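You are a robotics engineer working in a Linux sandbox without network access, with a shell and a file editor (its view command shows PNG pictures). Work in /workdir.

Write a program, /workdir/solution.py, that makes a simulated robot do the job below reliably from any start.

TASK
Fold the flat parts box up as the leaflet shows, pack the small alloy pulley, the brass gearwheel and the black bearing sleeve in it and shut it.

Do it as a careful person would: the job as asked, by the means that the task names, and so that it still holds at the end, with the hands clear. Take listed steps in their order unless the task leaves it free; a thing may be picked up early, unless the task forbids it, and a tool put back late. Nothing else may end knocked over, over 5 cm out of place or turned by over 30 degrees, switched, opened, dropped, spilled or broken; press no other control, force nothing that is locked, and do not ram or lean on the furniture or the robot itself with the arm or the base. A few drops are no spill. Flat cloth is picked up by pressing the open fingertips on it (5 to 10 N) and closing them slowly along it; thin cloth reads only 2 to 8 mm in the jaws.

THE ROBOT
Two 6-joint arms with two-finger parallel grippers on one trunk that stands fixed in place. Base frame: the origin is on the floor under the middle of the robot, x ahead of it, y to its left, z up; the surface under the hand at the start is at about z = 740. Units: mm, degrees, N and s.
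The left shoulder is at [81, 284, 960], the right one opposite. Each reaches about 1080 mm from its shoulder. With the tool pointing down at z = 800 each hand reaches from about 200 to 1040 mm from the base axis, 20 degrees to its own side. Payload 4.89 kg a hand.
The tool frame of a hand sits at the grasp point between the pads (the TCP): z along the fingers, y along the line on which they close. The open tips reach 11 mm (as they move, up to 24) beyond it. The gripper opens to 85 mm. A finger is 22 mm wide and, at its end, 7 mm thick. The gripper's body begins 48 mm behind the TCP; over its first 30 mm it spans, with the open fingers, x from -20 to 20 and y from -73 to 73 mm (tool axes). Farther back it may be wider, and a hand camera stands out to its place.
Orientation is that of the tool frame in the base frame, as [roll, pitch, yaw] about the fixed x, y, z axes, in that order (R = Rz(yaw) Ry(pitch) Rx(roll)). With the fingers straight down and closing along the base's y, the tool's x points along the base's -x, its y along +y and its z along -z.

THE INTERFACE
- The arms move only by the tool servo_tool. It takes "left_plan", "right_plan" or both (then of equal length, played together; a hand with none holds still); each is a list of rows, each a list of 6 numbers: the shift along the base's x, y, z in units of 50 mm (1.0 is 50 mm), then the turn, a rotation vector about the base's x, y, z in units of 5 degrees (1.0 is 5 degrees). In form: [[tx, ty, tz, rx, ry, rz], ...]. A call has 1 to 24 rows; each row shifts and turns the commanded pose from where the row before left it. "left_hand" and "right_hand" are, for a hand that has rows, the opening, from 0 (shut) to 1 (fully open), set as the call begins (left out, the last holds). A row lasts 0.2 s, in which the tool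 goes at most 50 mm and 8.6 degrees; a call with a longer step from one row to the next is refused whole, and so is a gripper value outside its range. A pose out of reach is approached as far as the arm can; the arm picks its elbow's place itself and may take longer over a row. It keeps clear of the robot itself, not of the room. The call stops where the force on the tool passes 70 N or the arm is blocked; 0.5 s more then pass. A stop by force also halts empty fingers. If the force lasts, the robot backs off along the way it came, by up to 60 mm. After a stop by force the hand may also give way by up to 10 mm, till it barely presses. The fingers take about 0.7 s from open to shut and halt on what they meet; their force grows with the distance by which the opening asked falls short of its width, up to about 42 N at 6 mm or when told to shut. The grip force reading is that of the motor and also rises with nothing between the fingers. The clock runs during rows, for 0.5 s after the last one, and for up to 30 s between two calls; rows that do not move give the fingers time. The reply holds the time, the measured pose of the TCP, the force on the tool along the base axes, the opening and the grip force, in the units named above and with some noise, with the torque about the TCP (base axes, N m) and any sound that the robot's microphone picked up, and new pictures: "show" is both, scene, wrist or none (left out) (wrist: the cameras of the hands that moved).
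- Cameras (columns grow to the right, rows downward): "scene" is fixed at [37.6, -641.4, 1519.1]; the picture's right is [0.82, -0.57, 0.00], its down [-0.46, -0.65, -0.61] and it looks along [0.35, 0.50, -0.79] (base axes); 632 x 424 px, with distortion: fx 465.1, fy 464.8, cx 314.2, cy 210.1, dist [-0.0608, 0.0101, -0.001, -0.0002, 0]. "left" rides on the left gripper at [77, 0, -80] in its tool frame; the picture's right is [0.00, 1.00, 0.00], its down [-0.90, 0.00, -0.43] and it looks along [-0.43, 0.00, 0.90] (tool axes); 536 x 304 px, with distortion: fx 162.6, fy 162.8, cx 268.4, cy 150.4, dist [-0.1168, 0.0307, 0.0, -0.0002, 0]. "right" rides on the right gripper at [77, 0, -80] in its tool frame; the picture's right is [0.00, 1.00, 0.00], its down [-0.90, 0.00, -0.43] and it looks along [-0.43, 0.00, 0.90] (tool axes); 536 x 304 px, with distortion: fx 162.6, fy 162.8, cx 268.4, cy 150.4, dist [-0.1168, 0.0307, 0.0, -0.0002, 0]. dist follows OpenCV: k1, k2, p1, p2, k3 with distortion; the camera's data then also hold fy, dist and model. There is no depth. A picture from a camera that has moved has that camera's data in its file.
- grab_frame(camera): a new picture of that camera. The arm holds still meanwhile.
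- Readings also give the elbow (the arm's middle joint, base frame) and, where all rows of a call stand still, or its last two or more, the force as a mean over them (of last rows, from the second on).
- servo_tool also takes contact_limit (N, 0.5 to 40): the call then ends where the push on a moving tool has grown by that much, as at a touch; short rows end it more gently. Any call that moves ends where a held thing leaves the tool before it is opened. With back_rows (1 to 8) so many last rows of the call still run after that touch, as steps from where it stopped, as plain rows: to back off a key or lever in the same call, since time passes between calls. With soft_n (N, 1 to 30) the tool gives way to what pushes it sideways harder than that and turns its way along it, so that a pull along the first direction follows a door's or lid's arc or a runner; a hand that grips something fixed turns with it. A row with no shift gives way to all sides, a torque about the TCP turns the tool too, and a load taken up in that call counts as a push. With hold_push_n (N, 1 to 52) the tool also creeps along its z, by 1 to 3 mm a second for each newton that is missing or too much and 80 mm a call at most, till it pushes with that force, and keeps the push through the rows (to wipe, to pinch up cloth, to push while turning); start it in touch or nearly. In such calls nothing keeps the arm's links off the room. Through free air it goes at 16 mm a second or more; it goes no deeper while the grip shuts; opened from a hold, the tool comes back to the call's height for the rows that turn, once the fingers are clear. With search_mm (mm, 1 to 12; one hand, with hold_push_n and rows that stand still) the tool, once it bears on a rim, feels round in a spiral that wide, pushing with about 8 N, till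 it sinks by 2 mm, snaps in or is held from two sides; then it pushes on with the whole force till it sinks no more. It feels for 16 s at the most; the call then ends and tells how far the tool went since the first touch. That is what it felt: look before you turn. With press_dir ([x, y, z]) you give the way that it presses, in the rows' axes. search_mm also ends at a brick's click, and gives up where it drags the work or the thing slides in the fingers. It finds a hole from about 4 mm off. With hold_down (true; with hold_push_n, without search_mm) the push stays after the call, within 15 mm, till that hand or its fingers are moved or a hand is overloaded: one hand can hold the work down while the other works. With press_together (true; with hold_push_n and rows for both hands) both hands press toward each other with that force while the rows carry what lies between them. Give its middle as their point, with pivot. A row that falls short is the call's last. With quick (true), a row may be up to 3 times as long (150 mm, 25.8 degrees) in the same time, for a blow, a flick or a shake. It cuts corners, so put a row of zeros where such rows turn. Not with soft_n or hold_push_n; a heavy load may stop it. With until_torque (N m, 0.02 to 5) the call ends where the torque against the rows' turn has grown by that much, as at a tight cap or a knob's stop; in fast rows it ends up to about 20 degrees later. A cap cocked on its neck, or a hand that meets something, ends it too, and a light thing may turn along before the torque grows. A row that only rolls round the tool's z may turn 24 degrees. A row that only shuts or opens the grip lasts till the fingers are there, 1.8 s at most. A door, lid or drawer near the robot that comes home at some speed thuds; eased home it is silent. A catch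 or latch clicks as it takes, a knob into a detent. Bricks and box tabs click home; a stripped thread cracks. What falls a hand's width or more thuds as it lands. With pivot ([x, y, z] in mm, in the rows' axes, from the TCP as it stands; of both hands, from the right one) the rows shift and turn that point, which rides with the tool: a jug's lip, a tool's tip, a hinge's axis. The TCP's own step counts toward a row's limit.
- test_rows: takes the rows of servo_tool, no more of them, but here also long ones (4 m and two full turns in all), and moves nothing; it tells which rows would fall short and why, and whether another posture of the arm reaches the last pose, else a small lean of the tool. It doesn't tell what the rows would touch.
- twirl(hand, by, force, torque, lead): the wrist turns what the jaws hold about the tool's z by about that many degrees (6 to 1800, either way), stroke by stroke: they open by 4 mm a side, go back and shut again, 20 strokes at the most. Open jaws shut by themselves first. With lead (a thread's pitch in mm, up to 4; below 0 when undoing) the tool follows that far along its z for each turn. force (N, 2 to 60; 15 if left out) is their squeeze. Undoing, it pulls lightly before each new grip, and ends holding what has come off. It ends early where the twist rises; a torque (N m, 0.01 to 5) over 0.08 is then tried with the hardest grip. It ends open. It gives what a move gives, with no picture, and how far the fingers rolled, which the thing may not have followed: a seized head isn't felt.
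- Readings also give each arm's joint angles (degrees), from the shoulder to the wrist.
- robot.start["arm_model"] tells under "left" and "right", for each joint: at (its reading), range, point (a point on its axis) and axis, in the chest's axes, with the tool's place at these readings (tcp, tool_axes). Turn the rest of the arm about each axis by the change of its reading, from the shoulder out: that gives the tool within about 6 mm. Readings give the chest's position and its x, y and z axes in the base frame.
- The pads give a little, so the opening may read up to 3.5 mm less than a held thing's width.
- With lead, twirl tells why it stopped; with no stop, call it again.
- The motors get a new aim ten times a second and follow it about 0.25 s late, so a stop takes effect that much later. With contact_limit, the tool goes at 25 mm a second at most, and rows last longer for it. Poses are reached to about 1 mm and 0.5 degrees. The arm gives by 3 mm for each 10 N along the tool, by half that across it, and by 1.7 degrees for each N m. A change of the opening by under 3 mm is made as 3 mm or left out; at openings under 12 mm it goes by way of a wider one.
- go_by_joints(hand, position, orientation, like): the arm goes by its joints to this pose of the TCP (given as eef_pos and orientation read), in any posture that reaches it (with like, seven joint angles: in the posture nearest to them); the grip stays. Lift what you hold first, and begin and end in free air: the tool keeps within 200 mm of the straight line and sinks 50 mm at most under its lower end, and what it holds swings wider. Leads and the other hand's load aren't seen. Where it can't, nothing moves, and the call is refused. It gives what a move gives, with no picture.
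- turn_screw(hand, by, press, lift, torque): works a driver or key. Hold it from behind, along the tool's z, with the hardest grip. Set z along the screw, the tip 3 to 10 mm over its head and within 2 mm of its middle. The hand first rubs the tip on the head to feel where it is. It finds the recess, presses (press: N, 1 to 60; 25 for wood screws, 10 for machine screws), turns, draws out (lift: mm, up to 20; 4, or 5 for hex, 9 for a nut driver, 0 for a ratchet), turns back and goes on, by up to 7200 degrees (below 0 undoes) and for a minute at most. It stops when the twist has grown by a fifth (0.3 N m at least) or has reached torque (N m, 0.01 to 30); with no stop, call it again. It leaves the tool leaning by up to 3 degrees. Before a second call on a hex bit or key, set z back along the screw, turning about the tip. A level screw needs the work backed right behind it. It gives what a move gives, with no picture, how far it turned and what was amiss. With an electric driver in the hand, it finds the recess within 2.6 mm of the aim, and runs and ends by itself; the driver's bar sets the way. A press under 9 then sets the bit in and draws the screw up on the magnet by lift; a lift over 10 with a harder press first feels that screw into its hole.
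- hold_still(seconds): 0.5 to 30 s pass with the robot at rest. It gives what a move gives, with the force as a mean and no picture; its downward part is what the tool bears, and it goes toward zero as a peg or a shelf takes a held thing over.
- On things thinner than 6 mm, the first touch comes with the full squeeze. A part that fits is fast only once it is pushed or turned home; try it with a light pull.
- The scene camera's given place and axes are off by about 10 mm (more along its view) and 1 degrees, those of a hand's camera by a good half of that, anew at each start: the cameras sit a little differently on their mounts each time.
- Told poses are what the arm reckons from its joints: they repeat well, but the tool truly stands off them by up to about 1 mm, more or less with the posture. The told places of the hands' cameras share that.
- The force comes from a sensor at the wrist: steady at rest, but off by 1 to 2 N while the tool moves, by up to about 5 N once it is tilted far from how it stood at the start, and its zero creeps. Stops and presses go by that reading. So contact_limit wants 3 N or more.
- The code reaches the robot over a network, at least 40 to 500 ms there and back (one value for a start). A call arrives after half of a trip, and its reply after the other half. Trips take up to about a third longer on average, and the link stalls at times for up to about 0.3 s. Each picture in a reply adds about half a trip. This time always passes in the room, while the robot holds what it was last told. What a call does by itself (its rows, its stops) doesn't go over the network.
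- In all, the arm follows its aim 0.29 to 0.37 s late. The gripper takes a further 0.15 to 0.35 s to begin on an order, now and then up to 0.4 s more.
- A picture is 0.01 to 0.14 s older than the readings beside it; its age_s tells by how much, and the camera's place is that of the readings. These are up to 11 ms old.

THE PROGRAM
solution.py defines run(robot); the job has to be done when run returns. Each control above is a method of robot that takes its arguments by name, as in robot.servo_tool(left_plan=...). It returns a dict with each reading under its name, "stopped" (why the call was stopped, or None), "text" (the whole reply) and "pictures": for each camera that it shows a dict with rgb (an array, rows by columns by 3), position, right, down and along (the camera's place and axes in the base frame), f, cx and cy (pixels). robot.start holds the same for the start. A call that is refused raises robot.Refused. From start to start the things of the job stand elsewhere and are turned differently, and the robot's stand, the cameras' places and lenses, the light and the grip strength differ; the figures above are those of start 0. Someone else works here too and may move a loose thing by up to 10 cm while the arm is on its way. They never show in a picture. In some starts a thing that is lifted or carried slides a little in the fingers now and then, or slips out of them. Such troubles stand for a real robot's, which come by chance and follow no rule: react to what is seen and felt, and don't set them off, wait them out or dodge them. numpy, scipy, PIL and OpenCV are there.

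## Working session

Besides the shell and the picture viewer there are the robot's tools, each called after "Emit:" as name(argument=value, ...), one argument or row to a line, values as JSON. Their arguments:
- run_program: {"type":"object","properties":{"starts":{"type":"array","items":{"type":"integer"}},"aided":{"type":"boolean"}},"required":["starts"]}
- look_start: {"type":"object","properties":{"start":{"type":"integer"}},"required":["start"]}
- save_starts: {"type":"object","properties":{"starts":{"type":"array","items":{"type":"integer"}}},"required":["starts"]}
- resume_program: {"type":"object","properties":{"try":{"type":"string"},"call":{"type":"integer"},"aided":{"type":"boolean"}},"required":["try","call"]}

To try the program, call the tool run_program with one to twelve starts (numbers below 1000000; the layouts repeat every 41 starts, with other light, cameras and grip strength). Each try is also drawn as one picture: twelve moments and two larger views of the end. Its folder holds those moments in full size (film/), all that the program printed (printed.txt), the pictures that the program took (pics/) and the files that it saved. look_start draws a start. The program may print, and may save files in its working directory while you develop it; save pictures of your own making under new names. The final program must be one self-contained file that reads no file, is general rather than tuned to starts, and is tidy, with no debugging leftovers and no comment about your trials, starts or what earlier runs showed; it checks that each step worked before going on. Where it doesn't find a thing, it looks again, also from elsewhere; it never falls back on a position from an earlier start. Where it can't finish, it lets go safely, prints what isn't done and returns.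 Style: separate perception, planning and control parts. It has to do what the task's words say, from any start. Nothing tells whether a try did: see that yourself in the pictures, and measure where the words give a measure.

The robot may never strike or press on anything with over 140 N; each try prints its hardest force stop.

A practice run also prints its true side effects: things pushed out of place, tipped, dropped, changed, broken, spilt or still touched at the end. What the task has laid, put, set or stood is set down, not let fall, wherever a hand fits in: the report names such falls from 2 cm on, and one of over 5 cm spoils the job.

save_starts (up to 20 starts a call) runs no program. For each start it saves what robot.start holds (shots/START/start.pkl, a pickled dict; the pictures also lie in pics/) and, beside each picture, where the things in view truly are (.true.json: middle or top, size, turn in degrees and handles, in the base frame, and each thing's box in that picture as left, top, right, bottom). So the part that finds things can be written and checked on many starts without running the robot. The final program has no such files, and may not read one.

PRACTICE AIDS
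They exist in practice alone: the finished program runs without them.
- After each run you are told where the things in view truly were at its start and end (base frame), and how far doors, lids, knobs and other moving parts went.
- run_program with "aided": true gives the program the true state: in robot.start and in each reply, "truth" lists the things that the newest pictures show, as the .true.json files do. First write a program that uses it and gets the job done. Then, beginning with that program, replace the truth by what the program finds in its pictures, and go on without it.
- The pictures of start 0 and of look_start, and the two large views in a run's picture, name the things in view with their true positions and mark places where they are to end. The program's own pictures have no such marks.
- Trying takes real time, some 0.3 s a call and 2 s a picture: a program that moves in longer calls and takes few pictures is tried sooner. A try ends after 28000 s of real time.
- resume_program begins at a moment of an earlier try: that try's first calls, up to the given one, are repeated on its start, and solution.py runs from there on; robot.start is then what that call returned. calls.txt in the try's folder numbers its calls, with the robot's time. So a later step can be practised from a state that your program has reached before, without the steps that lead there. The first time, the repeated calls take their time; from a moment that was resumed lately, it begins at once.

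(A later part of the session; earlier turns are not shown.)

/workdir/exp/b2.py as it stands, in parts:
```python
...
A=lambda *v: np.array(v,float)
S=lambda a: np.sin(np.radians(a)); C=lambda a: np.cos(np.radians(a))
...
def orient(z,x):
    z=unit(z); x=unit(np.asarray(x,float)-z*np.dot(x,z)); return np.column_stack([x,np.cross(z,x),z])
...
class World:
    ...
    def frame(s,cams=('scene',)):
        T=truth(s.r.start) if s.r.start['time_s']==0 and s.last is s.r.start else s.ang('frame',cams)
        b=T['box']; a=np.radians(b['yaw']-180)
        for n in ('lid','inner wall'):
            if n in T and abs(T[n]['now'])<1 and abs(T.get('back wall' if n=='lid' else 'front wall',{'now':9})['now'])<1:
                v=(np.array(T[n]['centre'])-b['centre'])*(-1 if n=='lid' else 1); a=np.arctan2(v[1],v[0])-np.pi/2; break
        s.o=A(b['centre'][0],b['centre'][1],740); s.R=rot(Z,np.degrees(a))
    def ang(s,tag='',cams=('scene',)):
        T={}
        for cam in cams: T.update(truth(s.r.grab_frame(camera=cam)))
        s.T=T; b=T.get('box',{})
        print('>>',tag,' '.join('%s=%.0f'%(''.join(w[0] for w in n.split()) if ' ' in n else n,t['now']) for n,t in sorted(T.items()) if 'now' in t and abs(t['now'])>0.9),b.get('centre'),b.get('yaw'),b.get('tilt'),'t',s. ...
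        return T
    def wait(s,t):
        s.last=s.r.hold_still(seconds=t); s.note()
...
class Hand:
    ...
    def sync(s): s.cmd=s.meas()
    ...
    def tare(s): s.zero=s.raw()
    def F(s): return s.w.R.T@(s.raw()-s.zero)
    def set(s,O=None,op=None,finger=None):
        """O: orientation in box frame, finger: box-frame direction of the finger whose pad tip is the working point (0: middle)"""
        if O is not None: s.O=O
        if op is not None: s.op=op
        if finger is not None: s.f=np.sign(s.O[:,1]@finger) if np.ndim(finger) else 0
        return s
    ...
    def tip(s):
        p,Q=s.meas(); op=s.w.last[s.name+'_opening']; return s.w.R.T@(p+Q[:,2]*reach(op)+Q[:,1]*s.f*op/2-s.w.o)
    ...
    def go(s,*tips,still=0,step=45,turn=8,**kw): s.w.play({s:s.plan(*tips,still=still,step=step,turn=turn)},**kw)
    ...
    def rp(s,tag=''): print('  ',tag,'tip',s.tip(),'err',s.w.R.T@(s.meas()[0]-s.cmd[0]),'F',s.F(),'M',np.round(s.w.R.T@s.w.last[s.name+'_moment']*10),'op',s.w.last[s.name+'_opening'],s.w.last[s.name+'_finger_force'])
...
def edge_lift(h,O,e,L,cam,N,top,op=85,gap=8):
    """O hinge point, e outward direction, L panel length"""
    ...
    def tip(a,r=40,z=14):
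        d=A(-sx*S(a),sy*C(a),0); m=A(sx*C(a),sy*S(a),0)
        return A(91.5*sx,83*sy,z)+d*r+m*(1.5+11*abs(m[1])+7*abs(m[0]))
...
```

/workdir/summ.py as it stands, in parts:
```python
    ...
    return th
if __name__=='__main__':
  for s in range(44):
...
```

Emit:
run_program(
  starts=[1],
  aided=true,
)

```text
start 1: the program ran to its end; ended at 109 s after 45 calls; force stops 0; side effects: parts box is still touched; picture: runs/018_start1/film.png
truly, at the start (base frame, mm): flat parts box middle [430.0, -211.0, 741.0], turned 179.0 degrees; small alloy pulley middle [574.0, 94.0, 748.0], turned -22.0 degrees; flat parts box inside top [430.0, -212.0, 743.0], turned 179.0 degrees; brass gearwheel middle [469.0, 100.0, 748.0], turned 33.0 degrees; black bearing sleeve middle [558.0, 176.0, 748.0], turned -41.0 degrees; flat parts box left back ear middle [546.0, -326.0, 741.0], turned to 0.0 degrees (shut 90.0, open 0.0); flat parts box left side middle [549.0, -213.0, 741.0], turned to 0.0 degrees (shut 90.0, open 0.0); leaflet middle [789.0, -98.0, 873.0], turned -84.0 degrees; flat parts box left lid wing middle [533.0, -438.0, 741.0], turned to 0.0 degrees (shut 90.0, open 0.0); flat parts box back wall middle [428.0, -324.0, 741.0], turned to -0.0 degrees (shut 90.0, open 0.0); flat parts box left front ear middle [551.0, -101.0, 741.0], turned to -0.0 degrees (shut 90.0, open 0.0); flat parts box lid middle [426.0, -432.0, 741.0], turned to 0.0 degrees (shut 90.0, open 0.0); flat parts box front wall middle [433.0, -97.0, 741.0], turned to -0.0 degrees (shut 90.0, open 0.0); flat parts box wall top middle [434.0, -67.0, 741.0], turned to -0.0 degrees (shut 90.0, open 0.0); flat parts box inner wall middle [434.0, -38.0, 741.0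], turned to -0.0 degrees (shut 90.0, open 0.0); flat parts box right back ear middle [310.0, -321.0, 741.0], turned to 0.0 degrees (shut 90.0, open 0.0)
truly, at the end (base frame, mm): flat parts box middle [430.0, -211.0, 741.0], turned 179.0 degrees; small alloy pulley middle [574.0, 94.0, 748.0], turned -22.0 degrees; flat parts box inside top [430.0, -213.0, 743.0], turned 179.0 degrees; brass gearwheel middle [469.0, 100.0, 748.0], turned 33.0 degrees; black bearing sleeve middle [558.0, 176.0, 748.0], turned -41.0 degrees; flat parts box back wall middle [428.0, -324.0, 742.0], turned to 0.4 degrees (shut 90.0, open 0.0); flat parts box inner wall middle [434.0, -39.0, 742.0], turned to -0.3 degrees (shut 90.0, open 0.0); flat parts box wall top middle [433.0, -68.0, 742.0], turned to -0.2 degrees (shut 90.0, open 0.0); flat parts box front wall middle [432.0, -98.0, 742.0], turned to 0.4 degrees (shut 90.0, open 0.0); flat parts box right side middle [334.0, -209.0, 768.0], turned to 80.1 degrees (shut 90.0, open 0.0); flat parts box left side middle [526.0, -213.0, 768.0], turned to 79.7 degrees (shut 90.0, open 0.0); flat parts box right back ear middle [332.0, -322.0, 767.0], turned to -0.5 degrees (shut 90.0, open 0.0); flat parts box left back ear middle [525.0, -326.0, 767.0], turned to -0.6 degrees (shut 90.0, open 0.0); flat parts box right front ear middle [364.0, -119.0, 772.0], turned to 75.4 degrees (shut 90.0, open 0.0); flat parts box left front ear middle [500.0, -122.0, 773.0], turned to 75.8 degrees (shut 90.0, open 0.0); flat parts box lid middle [426.0, -432.0, 742.0], turned to -0.4 degrees (shut 90.0, open 0.0)
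truly, parts that move: flat parts box left back ear turns from 90 (shut) to 0 (open) degrees: 0 at the start, -9.5 to 0.1 on the way, -0.6 at the end; flat parts box left side turns from 90 (shut) to 0 (open) degrees: 0 at the start, 0 to 139.3 on the way, 79.7 at the end; flat parts box left lid wing turns from 90 (shut) to 0 (open) degrees: 0 at the start, 0 to 0 on the way, 0 at the end; flat parts box back wall turns from 90 (shut) to 0 (open) degrees: -0 at the start, -0 to 0.4 on the way, 0.4 at the end; flat parts box left front ear turns from 90 (shut) to 0 (open) degrees: -0 at the start, -9.5 to 137.1 on the way, 75.8 at the end; flat parts box lid turns from 90 (shut) to 0 (open) degrees: 0 at the start, -0.4 to 0 on the way, -0.4 at the end; flat parts box front wall turns from 90 (shut) to 0 (open) degrees: -0 at the start, -0 to 0.4 on the way, 0.4 at the end; flat parts box wall top turns from 90 (shut) to 0 (open) degrees: -0 at the start, -0.2 to -0 on the way, -0.2 at the end
   press3 tip [ -0.1 -39.5   8.1] err [ 2.5 -1.4 12.8] F [-1.2  1.3 43.3] M [ 2. -1. -0.] op 0.0 17.9
   table tip [-153.7   44.6   -0.2] err [-0.4 -0.4  1.7] F [ 0.5 -0.3  3.6] M [-1.  2.  0.] op 85.5 0.5
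   edge tip [-143.5   45.    -0.3] err [-2.1 -0.1  0.7] F [-8.2  0.1  3.9] M [-1.  2.  0.] op 85.5 0.4
   load tip [-143.1   45.1   -0.2] err [-4.8 -0.   0.5] F [-13.9  -0.5   4.4] M [-1.  3.  0.] op 85.5 0.4
   top tip [-126.    45.9   37.4] err [-4.2  0.6  1. ] F [-11.2   1.8   5.7] M [-0.  3. -1.] op 85.5 0.7
   over tip [-61.   44.9  26.3] err [-1.2 -0.2  3.9] F [-4.8  1.   8.8] M [ 0.  4. -0.] op 85.5 0.6
>> side rs=80 [432.0, -211.0, 741.0] 178.0 0 t 39.1
   table tip [153.3  45.1  -0.1] err [0.2 0.1 1.8] F [-0.5  0.2  4.3] M [-0. -1.  0.] op 85.1 0.1
   edge tip [145.6  45.3   0.4] err [4.3 0.4 1.2] F [10.1 -0.7  0.5] M [-1.  0. -1.] op 85.5 0.1
   load tip [144.9  45.5   0.5] err [4.4 0.6 1.3] F [11.4  1.   0.6] M [-1. -0.  0.] op 85.5 0.1
   top tip [122.9  45.   37.5] err [ 0.1 -0.  -0.2] F [-0.1  0.   0.4] M [ 0.  1. -0.] op 85.1 0.0
   over tip [62.8 44.8 26.6] err [ 3.  -0.2  4. ] F [4.2 1.4 8.5] M [-0. -3.  0.] op 85.5 0.6
>> side ls=80 rs=80 [430.0, -211.0, 741.0] 179.0 0 t 65.0
   ear tip [52.8 64.7 14.4] err [-0.3 -0.2  0.4] F [-0.5  0.9  1.6] M [-0.  0.  0.] op 0.0 22.3
   ear tip [-52.8  64.8  14.8] err [ 0.4 -0.   0.8] F [-0.1  0.9  1.4] M [-0.  1.  0.] op 0.0 21.9
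>> ears lfe=76 ls=80 rfe=75 rs=80 [430.0, -211.0, 741.0] 179.0 0 t 88.9
   table tip [ -0.4 204.7  -0.2] err [-0.2  0.1  1.7] F [-0.   0.8  5.3] M [2. 1. 0.] op 85.5 1.0
   edge tip [ -0.6 197.1  -0.2] err [-0.4  4.4 -0.1] F [ 0.  13.3  4.6] M [ 2.  1. -1.] op 85.5 1.0
   load tip [ -0.6 197.1  -0.3] err [-0.5  2.4  0.1] F [0.8 7.9 4.4] M [ 2.  1. -1.] op 85.5 0.4
   top tip [ -0.7 162.5  76.3] err [-0.6 -0.3 -0.5] F [-0.6  0.3  0.1] M [-0.  0. -0.] op 85.1 0.1
>> front lift lfe=76 ls=80 rfe=75 rs=80 [430.0, -211.0, 741.0] 179.0 0 t 104.5
>> released lfe=76 ls=80 rfe=75 rs=80 [430.0, -211.0, 741.0] 179.0 0 t 106.4
```

```bash
cd /workdir && tail -18 runs/018_start1/calls.txt; cat > exp/f2.py <<'EOF'
def run(robot):
    w=World(robot); w.frame(); L,R=w.L,w.Rt; h=L
    O=A(0,86.6,0); e=Y; Ln=109.7; gap=8
    for N in (8,):
        h.set(orient(-Z*C(3)-e*S(3),-X),85,e)
        P=lambda r,z: O+e*r+Z*z
        h.go(P(Ln+gap,30),P(Ln+gap,6),still=3); h.sync(); h.tare()
        h.go(P(Ln+gap,-2.2),step=3,still=3); z0=-2.2+max(0,h.F()[2]-1.2)/3; h.rp('table')
        h.go(P(Ln+gap,z0),P(Ln-2,z0),step=2,still=3); h.rp('edge')
        for dz in (1,2,3,4,5,6,8,10,14):
            h.go(P(Ln-2,z0+dz),still=3); h.rp(dz)
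    w.ang('front lift',('left',))
EOF
cat exp/b2.py exp/f2.py > solution.py
```

```text
28 77.5 s servo_tool
29 83.2 s servo_tool
30 85.6 s servo_tool
31 88.9 s servo_tool
32 89.1 s grab_frame
33 89.5 s grab_frame
34 90.8 s hold_still
35 92.8 s servo_tool
36 94.9 s servo_tool
37 97.7 s servo_tool
38 99.4 s servo_tool
39 104.5 s servo_tool
40 104.8 s grab_frame
41 105.0 s grab_frame
42 106.4 s servo_tool
43 106.7 s grab_frame
44 107.2 s grab_frame
45 108.5 s hold_still
```

Emit:
resume_program(
  try="018_start1",
  call=34,
  aided=true,
)

```text
start 1: the program ran to its end; ended at 113 s after 14 calls; force stops 0; side effects: parts box is still touched; parts box inner is still touched; picture: runs/019_start1/film.png
truly, at the start (base frame, mm): flat parts box middle [430.0, -211.0, 741.0], turned 179.0 degrees; small alloy pulley middle [574.0, 94.0, 748.0], turned -22.0 degrees; flat parts box inside top [430.0, -212.0, 743.0], turned 179.0 degrees; brass gearwheel middle [469.0, 100.0, 748.0], turned 33.0 degrees; black bearing sleeve middle [558.0, 176.0, 748.0], turned -41.0 degrees; flat parts box left back ear middle [546.0, -326.0, 741.0], turned to 0.0 degrees (shut 90.0, open 0.0); flat parts box left side middle [549.0, -213.0, 741.0], turned to 0.0 degrees (shut 90.0, open 0.0); leaflet middle [789.0, -98.0, 873.0], turned -84.0 degrees; flat parts box left lid wing middle [533.0, -438.0, 741.0], turned to 0.0 degrees (shut 90.0, open 0.0); flat parts box back wall middle [428.0, -324.0, 741.0], turned to -0.0 degrees (shut 90.0, open 0.0); flat parts box left front ear middle [551.0, -101.0, 741.0], turned to -0.0 degrees (shut 90.0, open 0.0); flat parts box lid middle [426.0, -432.0, 741.0], turned to 0.0 degrees (shut 90.0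, open 0.0); flat parts box front wall middle [433.0, -97.0, 741.0], turned to -0.0 degrees (shut 90.0, open 0.0); flat parts box wall top middle [434.0, -67.0, 741.0], turned to -0.0 degrees (shut 90.0, open 0.0); flat parts box inner wall middle [434.0, -38.0, 741.0], turned to -0.0 degrees (shut 90.0, open 0.0); flat parts box right back ear middle [310.0, -321.0, 741.0], turned to 0.0 degrees (shut 90.0, open 0.0)
truly, at the end (base frame, mm): flat parts box middle [430.0, -211.0, 741.0], turned 179.0 degrees; small alloy pulley middle [574.0, 94.0, 748.0], turned -22.0 degrees; flat parts box inside top [430.0, -213.0, 743.0], turned 179.0 degrees; brass gearwheel middle [469.0, 100.0, 748.0], turned 33.0 degrees; black bearing sleeve middle [558.0, 176.0, 748.0], turned -41.0 degrees; flat parts box wall top middle [433.0, -68.0, 745.0], turned to 2.7 degrees (shut 90.0, open 0.0); flat parts box inner wall middle [434.0, -39.0, 750.0], turned to 2.4 degrees (shut 90.0, open 0.0); flat parts box front wall middle [432.0, -98.0, 743.0], turned to 3.8 degrees (shut 90.0, open 0.0); flat parts box back wall middle [428.0, -325.0, 742.0], turned to 0.4 degrees (shut 90.0, open 0.0); flat parts box right front ear middle [364.0, -120.0, 772.0], turned to 75.4 degrees (shut 90.0, open 0.0); flat parts box left front ear middle [500.0, -122.0, 773.0], turned to 75.8 degrees (shut 90.0, open 0.0); flat parts box right side middle [334.0, -210.0, 768.0], turned to 80.1 degrees (shut 90.0, open 0.0); flat parts box left side middle [526.0, -213.0, 768.0], turned to 79.7 degrees (shut 90.0, open 0.0); flat parts box right back ear middle [332.0, -322.0, 767.0], turned to -0.5 degrees (shut 90.0, open 0.0); flat parts box left back ear middle [525.0, -326.0, 767.0], turned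 to -0.6 degrees (shut 90.0, open 0.0); flat parts box lid middle [426.0, -433.0, 742.0], turned to -0.4 degrees (shut 90.0, open 0.0)
truly, parts that move: flat parts box left back ear turns from 90 (shut) to 0 (open) degrees: 0 at the start, -9.5 to 0.1 on the way, -0.6 at the end; flat parts box left side turns from 90 (shut) to 0 (open) degrees: 0 at the start, 0 to 139.3 on the way, 79.7 at the end; flat parts box left lid wing turns from 90 (shut) to 0 (open) degrees: 0 at the start, 0 to 0 on the way, 0 at the end; flat parts box back wall turns from 90 (shut) to 0 (open) degrees: -0 at the start, -0 to 0.4 on the way, 0.4 at the end; flat parts box left front ear turns from 90 (shut) to 0 (open) degrees: -0 at the start, -9.5 to 137.1 on the way, 75.8 at the end; flat parts box lid turns from 90 (shut) to 0 (open) degrees: 0 at the start, -0.4 to 0 on the way, -0.4 at the end; flat parts box front wall turns from 90 (shut) to 0 (open) degrees: -0 at the start, -0 to 3.8 on the way, 3.8 at the end; flat parts box wall top turns from 90 (shut) to 0 (open) degrees: -0 at the start, -0 to 2.7 on the way, 2.7 at the end
>> frame lfe=76 ls=80 rfe=75 rs=80 [430.0, -211.0, 741.0] 179.0 0 t 90.8
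   table tip [  0.3 203.9  -0.4] err [ 0.5 -0.5  1.5] F [-1.   0.3  3.7] M [ 1. -0.  0.] op 85.1 0.7
   edge tip [ -0.  197.1  -0.1] err [0.2 2.4 0.6] F [-1.   9.6  4.3] M [ 2.  0. -0.] op 85.5 0.7
   1 tip [ -0.  197.1  -0.2] err [ 0.2  2.4 -0.4] F [-0.7 10.4  2.9] M [ 1.  1. -0.] op 85.5 1.0
   2 tip [ -0.  197.   -0.1] err [ 0.1  2.3 -1.2] F [-0.3 10.2  0.8] M [ 0.  0. -0.] op 85.5 0.7
   3 tip [ -0.  196.8   0.9] err [ 0.1  2.1 -1.2] F [-0.1 10.3  0.3] M [ 0.  1. -1.] op 85.5 1.0
   4 tip [  0.1 196.7   2.3] err [ 0.2  2.  -0.8] F [-0.  10.4  0.3] M [-0.  1. -0.] op 85.5 0.8
   5 tip [  0.1 196.7   3.5] err [ 0.2  2.  -0.6] F [-0.3 10.5  0.3] M [-0.  0. -0.] op 85.5 0.7
   6 tip [  0.1 196.6   3.6] err [ 0.2  1.9 -1.5] F [-0.4 10.3  0.2] M [-0.  0. -0.] op 85.5 0.5
   8 tip [  0.1 196.2   6. ] err [ 0.1  1.8 -0.9] F [ 0.9  6.2 -0.4] M [ 1.  1. -1.] op 85.1 0.7
   10 tip [  0.1 196.1   8.5] err [ 0.1  1.7 -0.4] F [ 0.2  6.3 -0.6] M [ 0. -0. -1.] op 85.1 1.0
   14 tip [ -0.  195.7  12.1] err [ 0.   1.3 -0.8] F [ 0.9  5.6 -0.5] M [ 0.  0. -1.] op 85.1 0.4
>> front lift fw=4 iw=2 lfe=76 ls=80 rfe=75 rs=80 wt=3 [430.0, -211.0, 741.0] 179.0 0 t 112.9
```

```bash
cd /workdir && cat > exp/f2.py <<'EOF'
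def run(robot):
    w=World(robot); w.frame(); L,R=w.L,w.Rt; h=L
    O=A(0,86.6,0); e=Y; Ln=110.5; gap=8
    h.set(orient(-Z*C(3)-e*S(3),-X),85,e)
    P=lambda r,z: O+e*r+Z*z
    h.go(P(Ln+gap,30),P(Ln+gap,6),still=3); h.sync(); h.tare()
    h.go(P(Ln+gap,-2.2),step=3,still=3); z0=-2.2+max(0,h.F()[2]-1.2)/3; h.rp('table')
    h.go(P(Ln+gap,z0),P(Ln-3,z0),step=2,still=3); h.rp('edge'); r0=(h.tip()-O)@e
    Q=lambda a: P((r0-3-0.14*a)*C(a),z0+(r0-0.14*a)*S(a))
    for a0,a1 in ((0,10),(10,20),(20,30),(30,45),(45,60)):
        h.go(*[Q(a) for a in np.linspace(a0,a1,6)[1:]],still=3); h.rp(a1); w.ang(a1,('left',))
    h.go(P(125,100)); w.ang('released',('left',)); w.wait(0.5)
EOF
cat exp/b2.py exp/f2.py > solution.py
```

```text
(no output)
```

Emit:
resume_program(
  try="018_start1",
  call=34,
  aided=true,
)

```text
start 1: the program ran to its end; ended at 115 s after 17 calls; force stops 0; side effects: parts box is still touched; picture: runs/020_start1/film.png
truly, at the start (base frame, mm): flat parts box middle [430.0, -211.0, 741.0], turned 179.0 degrees; small alloy pulley middle [574.0, 94.0, 748.0], turned -22.0 degrees; flat parts box inside top [430.0, -212.0, 743.0], turned 179.0 degrees; brass gearwheel middle [469.0, 100.0, 748.0], turned 33.0 degrees; black bearing sleeve middle [558.0, 176.0, 748.0], turned -41.0 degrees; flat parts box left back ear middle [546.0, -326.0, 741.0], turned to 0.0 degrees (shut 90.0, open 0.0); flat parts box left side middle [549.0, -213.0, 741.0], turned to 0.0 degrees (shut 90.0, open 0.0); leaflet middle [789.0, -98.0, 873.0], turned -84.0 degrees; flat parts box left lid wing middle [533.0, -438.0, 741.0], turned to 0.0 degrees (shut 90.0, open 0.0); flat parts box back wall middle [428.0, -324.0, 741.0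], turned to -0.0 degrees (shut 90.0, open 0.0); flat parts box left front ear middle [551.0, -101.0, 741.0], turned to -0.0 degrees (shut 90.0, open 0.0); flat parts box lid middle [426.0, -432.0, 741.0], turned to 0.0 degrees (shut 90.0, open 0.0); flat parts box front wall middle [433.0, -97.0, 741.0], turned to -0.0 degrees (shut 90.0, open 0.0); flat parts box wall top middle [434.0, -67.0, 741.0], turned to -0.0 degrees (shut 90.0, open 0.0); flat parts box inner wall middle [434.0, -38.0, 741.0], turned to -0.0 degrees (shut 90.0, open 0.0); flat parts box right back ear middle [310.0, -321.0, 741.0], turned to 0.0 degrees (shut 90.0, open 0.0)
truly, at the end (base frame, mm): flat parts box middle [430.0, -211.0, 741.0], turned 179.0 degrees; small alloy pulley middle [574.0, 94.0, 748.0], turned -22.0 degrees; flat parts box inside top [430.0, -213.0, 743.0], turned 179.0 degrees; brass gearwheel middle [469.0, 100.0, 748.0], turned 33.0 degrees; black bearing sleeve middle [558.0, 176.0, 748.0], turned -41.0 degrees; flat parts box back wall middle [428.0, -324.0, 742.0], turned to 0.4 degrees (shut 90.0, open 0.0); flat parts box right side middle [334.0, -209.0, 768.0], turned to 80.1 degrees (shut 90.0, open 0.0); flat parts box inner wall middle [434.0, -39.0, 743.0], turned to -1.6 degrees (shut 90.0, open 0.0); flat parts box left side middle [527.0, -213.0, 768.0], turned to 79.7 degrees (shut 90.0, open 0.0); flat parts box right back ear middle [332.0, -322.0, 767.0], turned to -0.5 degrees (shut 90.0, open 0.0); flat parts box left back ear middle [525.0, -326.0, 767.0], turned to -0.6 degrees (shut 90.0, open 0.0); flat parts box wall top middle [433.0, -68.0, 742.0], turned to 1.9 degrees (shut 90.0, open 0.0); flat parts box front wall middle [432.0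, -98.0, 742.0], turned to 0.7 degrees (shut 90.0, open 0.0); flat parts box left front ear middle [500.0, -122.0, 773.0], turned to 75.8 degrees (shut 90.0, open 0.0); flat parts box right front ear middle [364.0, -119.0, 772.0], turned to 75.4 degrees (shut 90.0, open 0.0); flat parts box lid middle [426.0, -432.0, 742.0], turned to -0.4 degrees (shut 90.0, open 0.0)
truly, parts that move: flat parts box left back ear turns from 90 (shut) to 0 (open) degrees: 0 at the start, -0.6 to 0 on the way, -0.6 at the end; flat parts box left side turns from 90 (shut) to 0 (open) degrees: 0 at the start, 0 to 79.8 on the way, 79.7 at the end; flat parts box left lid wing turns from 90 (shut) to 0 (open) degrees: 0 at the start, 0 to 0 on the way, 0 at the end; flat parts box back wall turns from 90 (shut) to 0 (open) degrees: -0 at the start, -0 to 0.4 on the way, 0.4 at the end; flat parts box left front ear turns from 90 (shut) to 0 (open) degrees: -0 at the start, -0 to 75.8 on the way, 75.8 at the end; flat parts box lid turns from 90 (shut) to 0 (open) degrees: 0 at the start, -0.4 to 0 on the way, -0.4 at the end; flat parts box front wall turns from 90 (shut) to 0 (open) degrees: -0 at the start, -0 to 6.9 on the way, 0.7 at the end; flat parts box wall top turns from 90 (shut) to 0 (open) degrees: -0 at the start, -0 to 13 on the way, 1.9 at the end
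>> frame lfe=76 ls=80 rfe=75 rs=80 [430.0, -211.0, 741.0] 179.0 0 t 90.8
   table tip [  0.5 204.9  -0.4] err [ 0.7 -0.5  1.4] F [-1.5  0.7  5.3] M [ 2. -0.  0.] op 85.5 0.8
   edge tip [ -0.2 197.1  -0.2] err [-0.   2.6  0. ] F [-1.4 10.   5. ] M [ 3.  1. -0.] op 85.5 0.7
   10 tip [ -0.2 194.5  17.8] err [-0.1  3.  -0.7] F [ 0.2 11.   1.3] M [ 1.  1. -0.] op 85.5 1.4
>> 10 fw=2 iw=7 lfe=76 ls=80 rfe=75 rs=80 wt=7 [430.0, -211.0, 741.0] 179.0 0 t 100.6
   20 tip [  0.1 187.8  35.6] err [ 0.3  2.4 -0.8] F [-1.4  9.2  2.4] M [ 2.  1. -0.] op 85.5 1.1
>> 20 fw=7 iw=12 lfe=76 ls=80 rfe=75 rs=80 wt=13 [430.0, -211.0, 741.0] 179.0 0 t 103.3
   30 tip [  0.3 176.1  52. ] err [ 0.5  0.  -0.4] F [-1.   1.5  0.3] M [-1.  0.  0.] op 85.1 0.2
>> 30 iw=-2 lfe=76 ls=80 rfe=75 rs=80 wt=2 [430.0, -211.0, 741.0] 179.0 0 t 106.1
   45 tip [  0.2 157.6  72. ] err [ 0.3 -0.6 -0.9] F [-0.6  0.4 -0.2] M [-1.  1.  0.] op 85.1 0.1
>> 45 iw=-2 lfe=76 ls=80 rfe=75 rs=80 wt=2 [430.0, -211.0, 741.0] 179.0 0 t 108.9
   60 tip [  0.3 135.7  87.2] err [ 0.4 -0.5 -0.5] F [-0.6  0.9  0.2] M [-1.  1. -0.] op 85.1 0.1
>> 60 iw=-2 lfe=76 ls=80 rfe=75 rs=80 wt=2 [430.0, -211.0, 741.0] 179.0 0 t 111.7
>> released iw=-2 lfe=76 ls=80 rfe=75 rs=80 wt=2 [430.0, -211.0, 741.0] 179.0 0 t 113.5
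```

```bash
cd /workdir && cat > exp/f2.py <<'EOF'
def run(robot):
    w=World(robot); w.frame(); L,R=w.L,w.Rt; h=L
    P,r0=edge_lift(L,A(0,142.5,0),Y,54.5,-X,17,62); w.ang('top',('left',))
    h.go(P(64,52),P(64,3)); w.ang('released',('left',)); w.wait(0.5)
    # pad under the edge, up to 60 degrees about the wall top
    tips=[P(52*C(a),max(3,1.5+54*S(a)-14)) for a in np.arange(10,61,10)]
    h.go(*tips,still=2); h.rp('60'); w.ang('60',('left',))
    for y,z in ((160,55),(145,72),(125,85),(105,92),(88,94)):
        h.go((0,y,z),step=10,still=2); h.rp((y,z)); w.ang('',('left',))
    w.wait(0.5)
EOF
cat exp/b2.py exp/f2.py > solution.py
```

```text
(no output)
```

Emit:
resume_program(
  try="018_start1",
  call=34,
  aided=true,
)

```text
start 1: the program ran to its end; ended at 123 s after 23 calls; force stops 0; side effects: parts box is still touched; parts box inner is still touched; picture: runs/021_start1/film.png
truly, at the start (base frame, mm): flat parts box middle [430.0, -211.0, 741.0], turned 179.0 degrees; small alloy pulley middle [574.0, 94.0, 748.0], turned -22.0 degrees; flat parts box inside top [430.0, -212.0, 743.0], turned 179.0 degrees; brass gearwheel middle [469.0, 100.0, 748.0], turned 33.0 degrees; black bearing sleeve middle [558.0, 176.0, 748.0], turned -41.0 degrees; flat parts box left back ear middle [546.0, -326.0, 741.0], turned to 0.0 degrees (shut 90.0, open 0.0); flat parts box left side middle [549.0, -213.0, 741.0], turned to 0.0 degrees (shut 90.0, open 0.0); leaflet middle [789.0, -98.0, 873.0], turned -84.0 degrees; flat parts box left lid wing middle [533.0, -438.0, 741.0], turned to 0.0 degrees (shut 90.0, open 0.0); flat parts box back wall middle [428.0, -324.0, 741.0], turned to -0.0 degrees (shut 90.0, open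 0.0); flat parts box left front ear middle [551.0, -101.0, 741.0], turned to -0.0 degrees (shut 90.0, open 0.0); flat parts box lid middle [426.0, -432.0, 741.0], turned to 0.0 degrees (shut 90.0, open 0.0); flat parts box front wall middle [433.0, -97.0, 741.0], turned to -0.0 degrees (shut 90.0, open 0.0); flat parts box wall top middle [434.0, -67.0, 741.0], turned to -0.0 degrees (shut 90.0, open 0.0); flat parts box inner wall middle [434.0, -38.0, 741.0], turned to -0.0 degrees (shut 90.0, open 0.0); flat parts box right back ear middle [310.0, -321.0, 741.0], turned to 0.0 degrees (shut 90.0, open 0.0)
truly, at the end (base frame, mm): flat parts box middle [430.0, -212.0, 741.0], turned 179.0 degrees; small alloy pulley middle [574.0, 94.0, 748.0], turned -22.0 degrees; flat parts box inside top [430.0, -213.0, 743.0], turned 179.0 degrees; brass gearwheel middle [469.0, 100.0, 748.0], turned 33.0 degrees; black bearing sleeve middle [558.0, 176.0, 748.0], turned -41.0 degrees; flat parts box inner wall middle [432.0, -115.0, 819.0], turned to 44.9 degrees (shut 90.0, open 0.0); flat parts box back wall middle [428.0, -325.0, 742.0], turned to 0.4 degrees (shut 90.0, open 0.0); flat parts box wall top middle [433.0, -103.0, 793.0], turned to 9.1 degrees (shut 90.0, open 0.0); flat parts box front wall middle [433.0, -114.0, 766.0], turned to 65.7 degrees (shut 90.0, open 0.0); flat parts box right front ear middle [362.0, -123.0, 774.0], turned to 82.0 degrees (shut 90.0, open 0.0); flat parts box left front ear middle [502.0, -126.0, 774.0], turned to 82.0 degrees (shut 90.0, open 0.0); flat parts box right side middle [332.0, -210.0, 767.0], turned to 75.7 degrees (shut 90.0, open 0.0); flat parts box left side middle [528.0, -214.0, 767.0], turned to 75.9 degrees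 (shut 90.0, open 0.0); flat parts box right back ear middle [330.0, -322.0, 767.0], turned to -0.5 degrees (shut 90.0, open 0.0); flat parts box left back ear middle [526.0, -326.0, 767.0], turned to -0.6 degrees (shut 90.0, open 0.0); flat parts box lid middle [426.0, -433.0, 742.0], turned to -0.4 degrees (shut 90.0, open 0.0)
truly, parts that move: flat parts box left back ear turns from 90 (shut) to 0 (open) degrees: 0 at the start, -0.6 to 0 on the way, -0.6 at the end; flat parts box left side turns from 90 (shut) to 0 (open) degrees: 0 at the start, 0 to 79.8 on the way, 75.9 at the end; flat parts box left lid wing turns from 90 (shut) to 0 (open) degrees: 0 at the start, 0 to 0 on the way, 0 at the end; flat parts box back wall turns from 90 (shut) to 0 (open) degrees: -0 at the start, -0 to 0.4 on the way, 0.4 at the end; flat parts box left front ear turns from 90 (shut) to 0 (open) degrees: -0 at the start, -0 to 82 on the way, 82 at the end; flat parts box lid turns from 90 (shut) to 0 (open) degrees: 0 at the start, -0.4 to 0 on the way, -0.4 at the end; flat parts box front wall turns from 90 (shut) to 0 (open) degrees: -0 at the start, -0.1 to 65.7 on the way, 65.7 at the end; flat parts box wall top turns from 90 (shut) to 0 (open) degrees: -0 at the start, -0.3 to 9.7 on the way, 9.1 at the end
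>> frame lfe=76 ls=80 rfe=75 rs=80 [430.0, -211.0, 741.0] 179.0 0 t 90.8
   table tip [ -0.5 204.9  -0.4] err [-0.2 -0.2  1.7] F [-1.6  0.5  4. ] M [ 1. -0.  0.] op 85.1 0.8
   edge tip [ -0.8 197.1  -0.2] err [-0.8  3.7  0.6] F [-1.2 13.1  5. ] M [3. 1. 0.] op 85.5 0.8
   load tip [ -0.6 196.7  -0.1] err [-0.6  5.1  0.5] F [-2.  16.9  5.8] M [3. 1. 1.] op 85.5 1.1
   top tip [ -0.3 167.6  47. ] err [-0.3  1.8  2.9] F [-2.6  9.   9.5] M [4. 1. 1.] op 85.5 0.6
>> top iw=54 lfe=76 ls=80 rfe=75 rs=80 wt=10 [430.0, -212.0, 741.0] 179.0 0 t 104.8
>> released iw=26 lfe=76 ls=80 rfe=75 rs=80 [430.0, -212.0, 741.0] 179.0 0 t 106.6
   60 tip [  0.3 168.7  34.9] err [0.2 0.2 0.8] F [-1.2  3.4  1.2] M [-0.  0. -0.] op 85.1 1.0
>> 60 fw=4 iw=50 lfe=76 ls=80 rfe=75 rs=80 wt=9 [430.0, -212.0, 741.0] 179.0 0 t 110.9
   (160, 55) tip [  0.8 160.   54.2] err [ 0.7 -0.  -0.6] F [-0.8  2.2 -0.6] M [-0.  1.  0.] op 85.1 0.4
>>  fw=16 iw=46 lfe=76 ls=80 rfe=75 rs=80 wt=9 [430.0, -212.0, 741.0] 179.0 0 t 113.1
   (145, 72) tip [  0.3 145.2  71.5] err [ 0.1  0.2 -0.3] F [-0.8  2.2 -0.3] M [-1.  1.  0.] op 85.1 0.7
>>  fw=28 iw=46 lfe=76 ls=80 rfe=75 rs=80 wt=9 [430.0, -212.0, 741.0] 179.0 0 t 115.3
   (125, 85) tip [  0.6 125.   84.9] err [ 0.5 -0.   0. ] F [-1.3  2.4  0.3] M [-0.  1.  0.] op 85.1 0.4
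>>  fw=42 iw=45 lfe=76 ls=80 rfe=76 rs=80 wt=9 [430.0, -212.0, 741.0] 179.0 0 t 117.5
   (105, 92) tip [  0.2 105.3  91.7] err [-0.   0.3 -0.2] F [0.3 2.3 0.4] M [ 0.  1. -0.] op 85.1 1.0
>>  fw=55 iw=45 lfe=79 ls=77 rfe=79 rs=77 wt=9 [430.0, -212.0, 741.0] 179.0 0 t 119.7
   (88, 94) tip [ 0.5 87.9 94. ] err [ 0.4 -0.1  0.1] F [-0.7  2.4  0.6] M [-1.  1.  0.] op 85.1 0.3
>>  fw=66 iw=45 lfe=82 ls=76 rfe=82 rs=76 [430.0, -212.0, 741.0] 179.0 0 t 121.6
```

```bash
cd /workdir && tail -3 runs/021_start1/calls.txt; cat > exp/f3.py <<'EOF'
def run(robot):
    w=World(robot); w.frame(); L,R=w.L,w.Rt; h=L; h.tare(); h.zero=h.zero-w.R@A(0,2.4,0.6)
    h.set(orient(-Z*C(3)-Y*S(3),-X),85,Y)
    for y,z in ((88,80),(76,74),(66,68)):
        h.go((0,y,z),step=10,still=2); h.rp((y,z)); w.ang('',('left',))
    w.wait(0.5)
EOF
cat exp/b2.py exp/f3.py > solution.py
```

```text
55 121.6 s servo_tool
56 121.8 s grab_frame
57 123.2 s hold_still
```

Emit:
resume_program(
  try="021_start1",
  call=57,
  aided=true,
)

```text
start 1: the program ran to its end; ended at 131 s after 8 calls; force stops 0; side effects: parts box is still touched; parts box inner is still touched; picture: runs/022_start1/film.png
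truly, at the start (base frame, mm): flat parts box middle [430.0, -211.0, 741.0], turned 179.0 degrees; small alloy pulley middle [574.0, 94.0, 748.0], turned -22.0 degrees; flat parts box inside top [430.0, -212.0, 743.0], turned 179.0 degrees; brass gearwheel middle [469.0, 100.0, 748.0], turned 33.0 degrees; black bearing sleeve middle [558.0, 176.0, 748.0], turned -41.0 degrees; flat parts box left back ear middle [546.0, -326.0, 741.0], turned to 0.0 degrees (shut 90.0, open 0.0); flat parts box left side middle [549.0, -213.0, 741.0], turned to 0.0 degrees (shut 90.0, open 0.0); leaflet middle [789.0, -98.0, 873.0], turned -84.0 degrees; flat parts box left lid wing middle [533.0, -438.0, 741.0], turned to 0.0 degrees (shut 90.0, open 0.0); flat parts box back wall middle [428.0, -324.0, 741.0], turned to -0.0 degrees (shut 90.0, open 0.0); flat parts box left front ear middle [551.0, -101.0, 741.0], turned to -0.0 degrees (shut 90.0, open 0.0); flat parts box lid middle [426.0, -432.0, 741.0], turned to 0.0 degrees (shut 90.0, open 0.0); flat parts box front wall middle [433.0, -97.0, 741.0], turned to -0.0 degrees (shut 90.0, open 0.0); flat parts box wall top middle [434.0, -67.0, 741.0], turned to -0.0 degrees (shut 90.0, open 0.0); flat parts box inner wall middle [434.0, -38.0, 741.0], turned to -0.0 degrees (shut 90.0, open 0.0); flat parts box right back ear middle [310.0, -321.0, 741.0], turned to 0.0 degrees (shut 90.0, open 0.0)
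truly, at the end (base frame, mm): flat parts box middle [430.0, -212.0, 741.0], turned 179.0 degrees; small alloy pulley middle [574.0, 94.0, 748.0], turned -22.0 degrees; flat parts box inside top [430.0, -213.0, 743.0], turned 179.0 degrees; brass gearwheel middle [469.0, 100.0, 748.0], turned 33.0 degrees; black bearing sleeve middle [558.0, 176.0, 748.0], turned -41.0 degrees; flat parts box inner wall middle [432.0, -138.0, 806.0], turned to 77.4 degrees (shut 90.0, open 0.0); flat parts box back wall middle [428.0, -325.0, 742.0], turned to 0.4 degrees (shut 90.0, open 0.0); flat parts box wall top middle [433.0, -112.0, 796.0], turned to 12.4 degrees (shut 90.0, open 0.0); flat parts box front wall middle [432.0, -119.0, 767.0], turned to 76.0 degrees (shut 90.0, open 0.0); flat parts box right front ear middle [362.0, -125.0, 775.0], turned to 85.2 degrees (shut 90.0, open 0.0); flat parts box left front ear middle [502.0, -128.0, 775.0], turned to 85.2 degrees (shut 90.0, open 0.0); flat parts box right side middle [332.0, -210.0, 767.0], turned to 75.1 degrees (shut 90.0, open 0.0); flat parts box left side middle [529.0, -214.0, 767.0], turned to 75.2 degrees (shut 90.0, open 0.0); flat parts box right back ear middle [330.0, -322.0, 767.0], turned to -0.5 degrees (shut 90.0, open 0.0); flat parts box left back ear middle [527.0, -326.0, 767.0], turned to -0.6 degrees (shut 90.0, open 0.0); flat parts box lid middle [426.0, -433.0, 742.0], turned to -0.4 degrees (shut 90.0, open 0.0)
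truly, parts that move: flat parts box left back ear turns from 90 (shut) to 0 (open) degrees: 0 at the start, -0.6 to 0 on the way, -0.6 at the end; flat parts box left side turns from 90 (shut) to 0 (open) degrees: 0 at the start, 0 to 79.8 on the way, 75.2 at the end; flat parts box left lid wing turns from 90 (shut) to 0 (open) degrees: 0 at the start, 0 to 0 on the way, 0 at the end; flat parts box back wall turns from 90 (shut) to 0 (open) degrees: -0 at the start, -0 to 0.4 on the way, 0.4 at the end; flat parts box left front ear turns from 90 (shut) to 0 (open) degrees: -0 at the start, -0 to 85.2 on the way, 85.2 at the end; flat parts box lid turns from 90 (shut) to 0 (open) degrees: 0 at the start, -0.4 to 0 on the way, -0.4 at the end; flat parts box front wall turns from 90 (shut) to 0 (open) degrees: -0 at the start, -0.1 to 76 on the way, 76 at the end; flat parts box wall top turns from 90 (shut) to 0 (open) degrees: -0 at the start, -0.3 to 12.6 on the way, 12.4 at the end
>> frame fw=66 iw=45 lfe=82 ls=76 rfe=82 rs=76 wt=9 [430.0, -212.0, 741.0] 179.0 0 t 123.2
   (88, 80) tip [-0.1 88.1 81. ] err [ 0.2 -0.   0.8] F [1.1 1.5 4. ] M [ 2.  1. -0.] op 85.1 0.8
>>  fw=64 iw=57 lfe=81 ls=76 rfe=81 rs=76 wt=12 [430.0, -212.0, 741.0] 179.0 0 t 125.1
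   (76, 74) tip [-0.1 76.  74.9] err [ 0.1 -0.1  0.7] F [1.4 1.6 4. ] M [ 1.  1. -0.] op 85.1 1.3
>>  fw=70 iw=69 lfe=83 ls=75 rfe=83 rs=75 wt=13 [430.0, -212.0, 741.0] 179.0 0 t 127.1
   (66, 68) tip [ 0.  65.6 68.8] err [ 0.3 -0.4  0.7] F [1.  1.4 3.2] M [ 1.  1. -0.] op 85.1 0.5
>>  fw=76 iw=77 lfe=85 ls=75 rfe=85 rs=75 wt=12 [430.0, -212.0, 741.0] 179.0 0 t 129.3
```

```bash
cd /workdir && cat > exp/f2.py <<'EOF'
def run(robot):
    w=World(robot); w.frame(); L,R=w.L,w.Rt; h=L
    P,r0=edge_lift(L,A(0,142.5,0),Y,54.5,-X,17,62)
    h.go(P(64,52)); h.set(orient(-Z,-X),0,-Y); h.go(P(70,40),still=3); 
    Q=lambda y,z: A(0,y+5,z)
    tips=[P(52*C(a)+5,max(3,1.5+54*S(a)-14)) for a in np.arange(10,61,10)]
    h.go(P(70,3),*tips,Q(160,55),Q(145,70)); w.ang('closed sweep',('left',))
    h.set(op=70); h.go(Q(148,70),step=5,still=2); h.rp('open'); w.ang('open',('left',))
    h.go(Q(125,83),Q(105,88),Q(88,84),Q(74,74),Q(62,68),still=2); h.rp(); w.ang('',('left',))
    for y,z,op in ((56,60,70),(52,50,70),(52,40,70),(52,36,38),(62,28,28),(72,22,17)):
        h.set(op=op); h.go((0,y,z),step=5,still=2); h.rp((y,z)); w.ang('',('left',))
    w.wait(0.5)
    h.set(op=8,finger=0); h.go((0,83.3,20),step=5,still=3); h.rp(); w.ang('',('left',))
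    h.set(op=0,finger=0); h.go((0,83.3,20),step=5,still=3); h.rp(); w.ang('',('left',))
    h.set(op=50,finger=0); h.go((0,83.3,20),step=5,still=5); h.go((0,83.3,120)); h.rp(); w.ang('',('left',))
    w.wait(0.5)
EOF
cat exp/b2.py exp/f2.py > solution.py
```

```text
(no output)
```

Emit:
resume_program(
  try="018_start1",
  call=34,
  aided=true,
)

```text
start 1: the program ran to its end; ended at 147 s after 35 calls; force stops 0; side effects: parts box is still touched; picture: runs/023_start1/film.png
truly, at the start (base frame, mm): flat parts box middle [430.0, -211.0, 741.0], turned 179.0 degrees; small alloy pulley middle [574.0, 94.0, 748.0], turned -22.0 degrees; flat parts box inside top [430.0, -212.0, 743.0], turned 179.0 degrees; brass gearwheel middle [469.0, 100.0, 748.0], turned 33.0 degrees; black bearing sleeve middle [558.0, 176.0, 748.0], turned -41.0 degrees; flat parts box left back ear middle [546.0, -326.0, 741.0], turned to 0.0 degrees (shut 90.0, open 0.0); flat parts box left side middle [549.0, -213.0, 741.0], turned to 0.0 degrees (shut 90.0, open 0.0); leaflet middle [789.0, -98.0, 873.0], turned -84.0 degrees; flat parts box left lid wing middle [533.0, -438.0, 741.0], turned to 0.0 degrees (shut 90.0, open 0.0); flat parts box back wall middle [428.0, -324.0, 741.0], turned to -0.0 degrees (shut 90.0, open 0.0); flat parts box left front ear middle [551.0, -101.0, 741.0], turned to -0.0 degrees (shut 90.0, open 0.0); flat parts box lid middle [426.0, -432.0, 741.0], turned to 0.0 degrees (shut 90.0, open 0.0); flat parts box front wall middle [433.0, -97.0, 741.0], turned to -0.0 degrees (shut 90.0, open 0.0); flat parts box wall top middle [434.0, -67.0, 741.0], turned to -0.0 degrees (shut 90.0, open 0.0); flat parts box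 inner wall middle [434.0, -38.0, 741.0], turned to -0.0 degrees (shut 90.0, open 0.0); flat parts box right back ear middle [310.0, -321.0, 741.0], turned to 0.0 degrees (shut 90.0, open 0.0)
truly, at the end (base frame, mm): flat parts box middle [431.0, -212.0, 741.0], turned 179.0 degrees; small alloy pulley middle [574.0, 94.0, 748.0], turned -22.0 degrees; flat parts box inside top [431.0, -214.0, 743.0], turned 179.0 degrees; brass gearwheel middle [469.0, 100.0, 748.0], turned 33.0 degrees; black bearing sleeve middle [558.0, 176.0, 748.0], turned -41.0 degrees; flat parts box back wall middle [429.0, -325.0, 742.0], turned to 0.1 degrees (shut 90.0, open 0.0); flat parts box inner wall middle [433.0, -95.0, 812.0], turned to 56.3 degrees (shut 90.0, open 0.0); flat parts box wall top middle [433.0, -89.0, 785.0], turned to 1.4 degrees (shut 90.0, open 0.0); flat parts box right side middle [335.0, -210.0, 768.0], turned to 80.1 degrees (shut 90.0, open 0.0); flat parts box left side middle [527.0, -214.0, 768.0], turned to 80.1 degrees (shut 90.0, open 0.0); flat parts box right back ear middle [332.0, -323.0, 768.0], turned to -0.5 degrees (shut 90.0, open 0.0); flat parts box left back ear middle [525.0, -327.0, 768.0], turned to -0.5 degrees (shut 90.0, open 0.0); flat parts box front wall middle [433.0, -108.0, 762.0], turned to 49.9 degrees (shut 90.0, open 0.0); flat parts box right front ear middle [365.0, -122.0, 773.0], turned to 79.1 degrees (shut 90.0, open 0.0); flat parts box left front ear middle [500.0, -125.0, 773.0], turned to 79.0 degrees (shut 90.0, open 0.0); flat parts box lid middle [426.0, -433.0, 742.0], turned to -0.1 degrees (shut 90.0, open 0.0)
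truly, parts that move: flat parts box left back ear turns from 90 (shut) to 0 (open) degrees: 0 at the start, -0.6 to 0 on the way, -0.5 at the end; flat parts box left side turns from 90 (shut) to 0 (open) degrees: 0 at the start, 0 to 80.9 on the way, 80.1 at the end; flat parts box left lid wing turns from 90 (shut) to 0 (open) degrees: 0 at the start, 0 to 0 on the way, 0 at the end; flat parts box back wall turns from 90 (shut) to 0 (open) degrees: -0 at the start, -0 to 0.4 on the way, 0.1 at the end; flat parts box left front ear turns from 90 (shut) to 0 (open) degrees: -0 at the start, -0 to 102.9 on the way, 79 at the end; flat parts box lid turns from 90 (shut) to 0 (open) degrees: 0 at the start, -0.4 to 0 on the way, -0.1 at the end; flat parts box front wall turns from 90 (shut) to 0 (open) degrees: -0 at the start, -0.1 to 93.1 on the way, 49.9 at the end; flat parts box wall top turns from 90 (shut) to 0 (open) degrees: -0 at the start, -0.3 to 12.6 on the way, 1.4 at the end
-0.8 197.1  -0.2] err [-0.8  3.7  0.6] F [-1.2 13.1  5. ] M [3. 1. 0.] op 85.5 0.8
   load tip [ -0.6 196.7  -0.1] err [-0.6  5.1  0.5] F [-2.  16.9  5.8] M [3. 1. 1.] op 85.5 1.1
   top tip [ -0.3 167.6  47. ] err [-0.3  1.8  2.9] F [-2.6  9.   9.5] M [4. 1. 1.] op 85.5 0.6
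>> closed sweep fw=32 iw=48 lfe=76 ls=80 rfe=75 rs=80 [430.0, -212.0, 741.0] 179.0 0 t 110.4
   open tip [  0.3 152.   69.9] err [ 0.3 -1.  -0.2] F [-0.7  1.8  0.9] M [ 0.  1. -0.] op 70.0 0.0
>> open fw=32 iw=48 lfe=76 ls=80 rfe=75 rs=80 [430.0, -212.0, 741.0] 179.0 0 t 113.6
    tip [ 0.1 64.7 69.2] err [ 0.2 -1.4  0.6] F [-2.   1.1  3.7] M [-2.  1. -0.] op 71.6 1.0
>>  fw=73 iw=74 lfe=84 ls=75 rfe=84 rs=75 wt=13 [430.0, -212.0, 741.0] 179.0 0 t 116.2
   (56, 60) tip [-0.1 52.4 61.5] err [-0.  -2.1  0.5] F [-0.8  1.4  3.7] M [-2.  1.  0.] op 72.9 0.4
>>  fw=76 iw=78 lfe=85 ls=75 rfe=85 rs=75 wt=12 [430.0, -212.0, 741.0] 179.0 0 t 118.4
   (52, 50) tip [-0.3 46.8 54. ] err [-0.1 -2.4  1.9] F [-0.5 -1.8  6.3] M [-1.  1.  0.] op 75.2 3.0
>>  fw=76 iw=80 lfe=85 ls=75 rfe=85 rs=75 wt=12 [430.0, -212.0, 741.0] 179.0 0 t 120.5
   (52, 40) tip [ 0.3 46.3 44.9] err [ 0.5 -2.3  2.3] F [-0.5 -1.2  6.3] M [-1.  1.  0.] op 76.6 2.3
>>  fw=76 iw=80 lfe=85 ls=76 rfe=85 rs=76 wt=12 [430.0, -212.0, 741.0] 179.0 0 t 122.5
   (52, 36) tip [ 0.9 49.9 38.3] err [ 0.7 -0.2  2.1] F [-0.1  4.2  6.3] M [ 2.  1. -0.] op 41.9 6.6
>>  fw=93 iw=75 lfe=103 ls=76 rfe=103 rs=76 wt=7 [430.0, -212.0, 741.0] 179.0 0 t 125.5
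   (62, 28) tip [ 0.9 52.1 35.2] err [ 0.9 -3.3  6.2] F [-1.3 -1.1 14. ] M [-2.  1. -1.] op 40.9 6.1
>>  fw=92 iw=78 lfe=102 ls=76 rfe=102 rs=76 wt=7 [430.0, -212.0, 741.0] 179.0 0 t 127.5
STOP stopped in row 4 (left hand): the held thing left the tool; the commanded pose is now the measured one
   (72, 22) tip [ 1.7 55.  34.1] err [0. 0. 0.] F [-2.1 -5.8 18.6] M [ 0.  1. -1.] op 39.9 3.5
>>  fw=88 iw=82 lfe=95 ls=77 rfe=95 rs=77 wt=7 [431.0, -213.0, 741.0] 179.0 0 t 129.9
    tip [ 1.9 78.2 30.8] err [ 1.8 -4.5  9.3] F [ 1.2 -6.  21.7] M [-5.  2.  0.] op 40.3 9.0
>>  fw=84 iw=90 lfe=90 ls=78 rfe=90 rs=78 wt=6 [431.0, -212.0, 741.0] 179.0 0 t 133.6
    tip [ 1.3 79.9 25.3] err [ 1.3 -3.2  3.6] F [ 3.1 -5.3  9.8] M [-1.  1.  1.] op 41.6 6.9
>>  fw=84 iw=98 lfe=88 ls=81 rfe=88 rs=81 wt=6 [431.0, -212.0, 741.0] 179.0 0 t 140.3
    tip [ -0.6  83.  118.5] err [-0.6 -0.2 -1.6] F [-0.4  0.7 -0.5] M [-1.  1.  0.] op 50.2 0.1
>>  fw=50 iw=56 lfe=79 ls=80 rfe=79 rs=80 [431.0, -212.0, 741.0] 179.0 0 t 144.9
```

```bash
cd /workdir && ls runs/023_start1/pics | grep png | tr '\n' ' '; cat > mont.py <<'EOF'
import sys,cv2,numpy as np,glob
def mont(files,out,cols=3,scale=1.0,crop=None):
    ims=[]
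    for f in files:
        im=cv2.imread(f)
        if crop: im=im[crop[1]:crop[3],crop[0]:crop[2]]
        im=cv2.resize(im,None,fx=scale,fy=scale,interpolation=cv2.INTER_CUBIC)
        cv2.putText(im,f.split('/')[-1],(4,14),0,0.5,(0,255,255),1); ims.append(im)
    h=max(i.shape[0] for i in ims); w=max(i.shape[1] for i in ims)
    ims=[np.pad(i,((0,h-i.shape[0]),(0,w-i.shape[1]),(0,0))) for i in ims]
    while len(ims)%cols: ims.append(np.zeros_like(ims[0]))
    cv2.imwrite(out,np.vstack([np.hstack(ims[i:i+cols]) for i in range(0,len(ims),cols)]))
if __name__=='__main__':
    mont(sys.argv[3:],'/workdir/v/m.png',int(sys.argv[1]),float(sys.argv[2]))
EOF
python3 mont.py 3 0.9 $(ls runs/023_start1/pics/*left.png | tail -9)
```

```text
049_scene.png 061_left.png 063_left.png 065_left.png 068_left.png 070_left.png 072_left.png 075_left.png 077_left.png 080_left.png 083_left.png 086_left.png 089_left.png 
```

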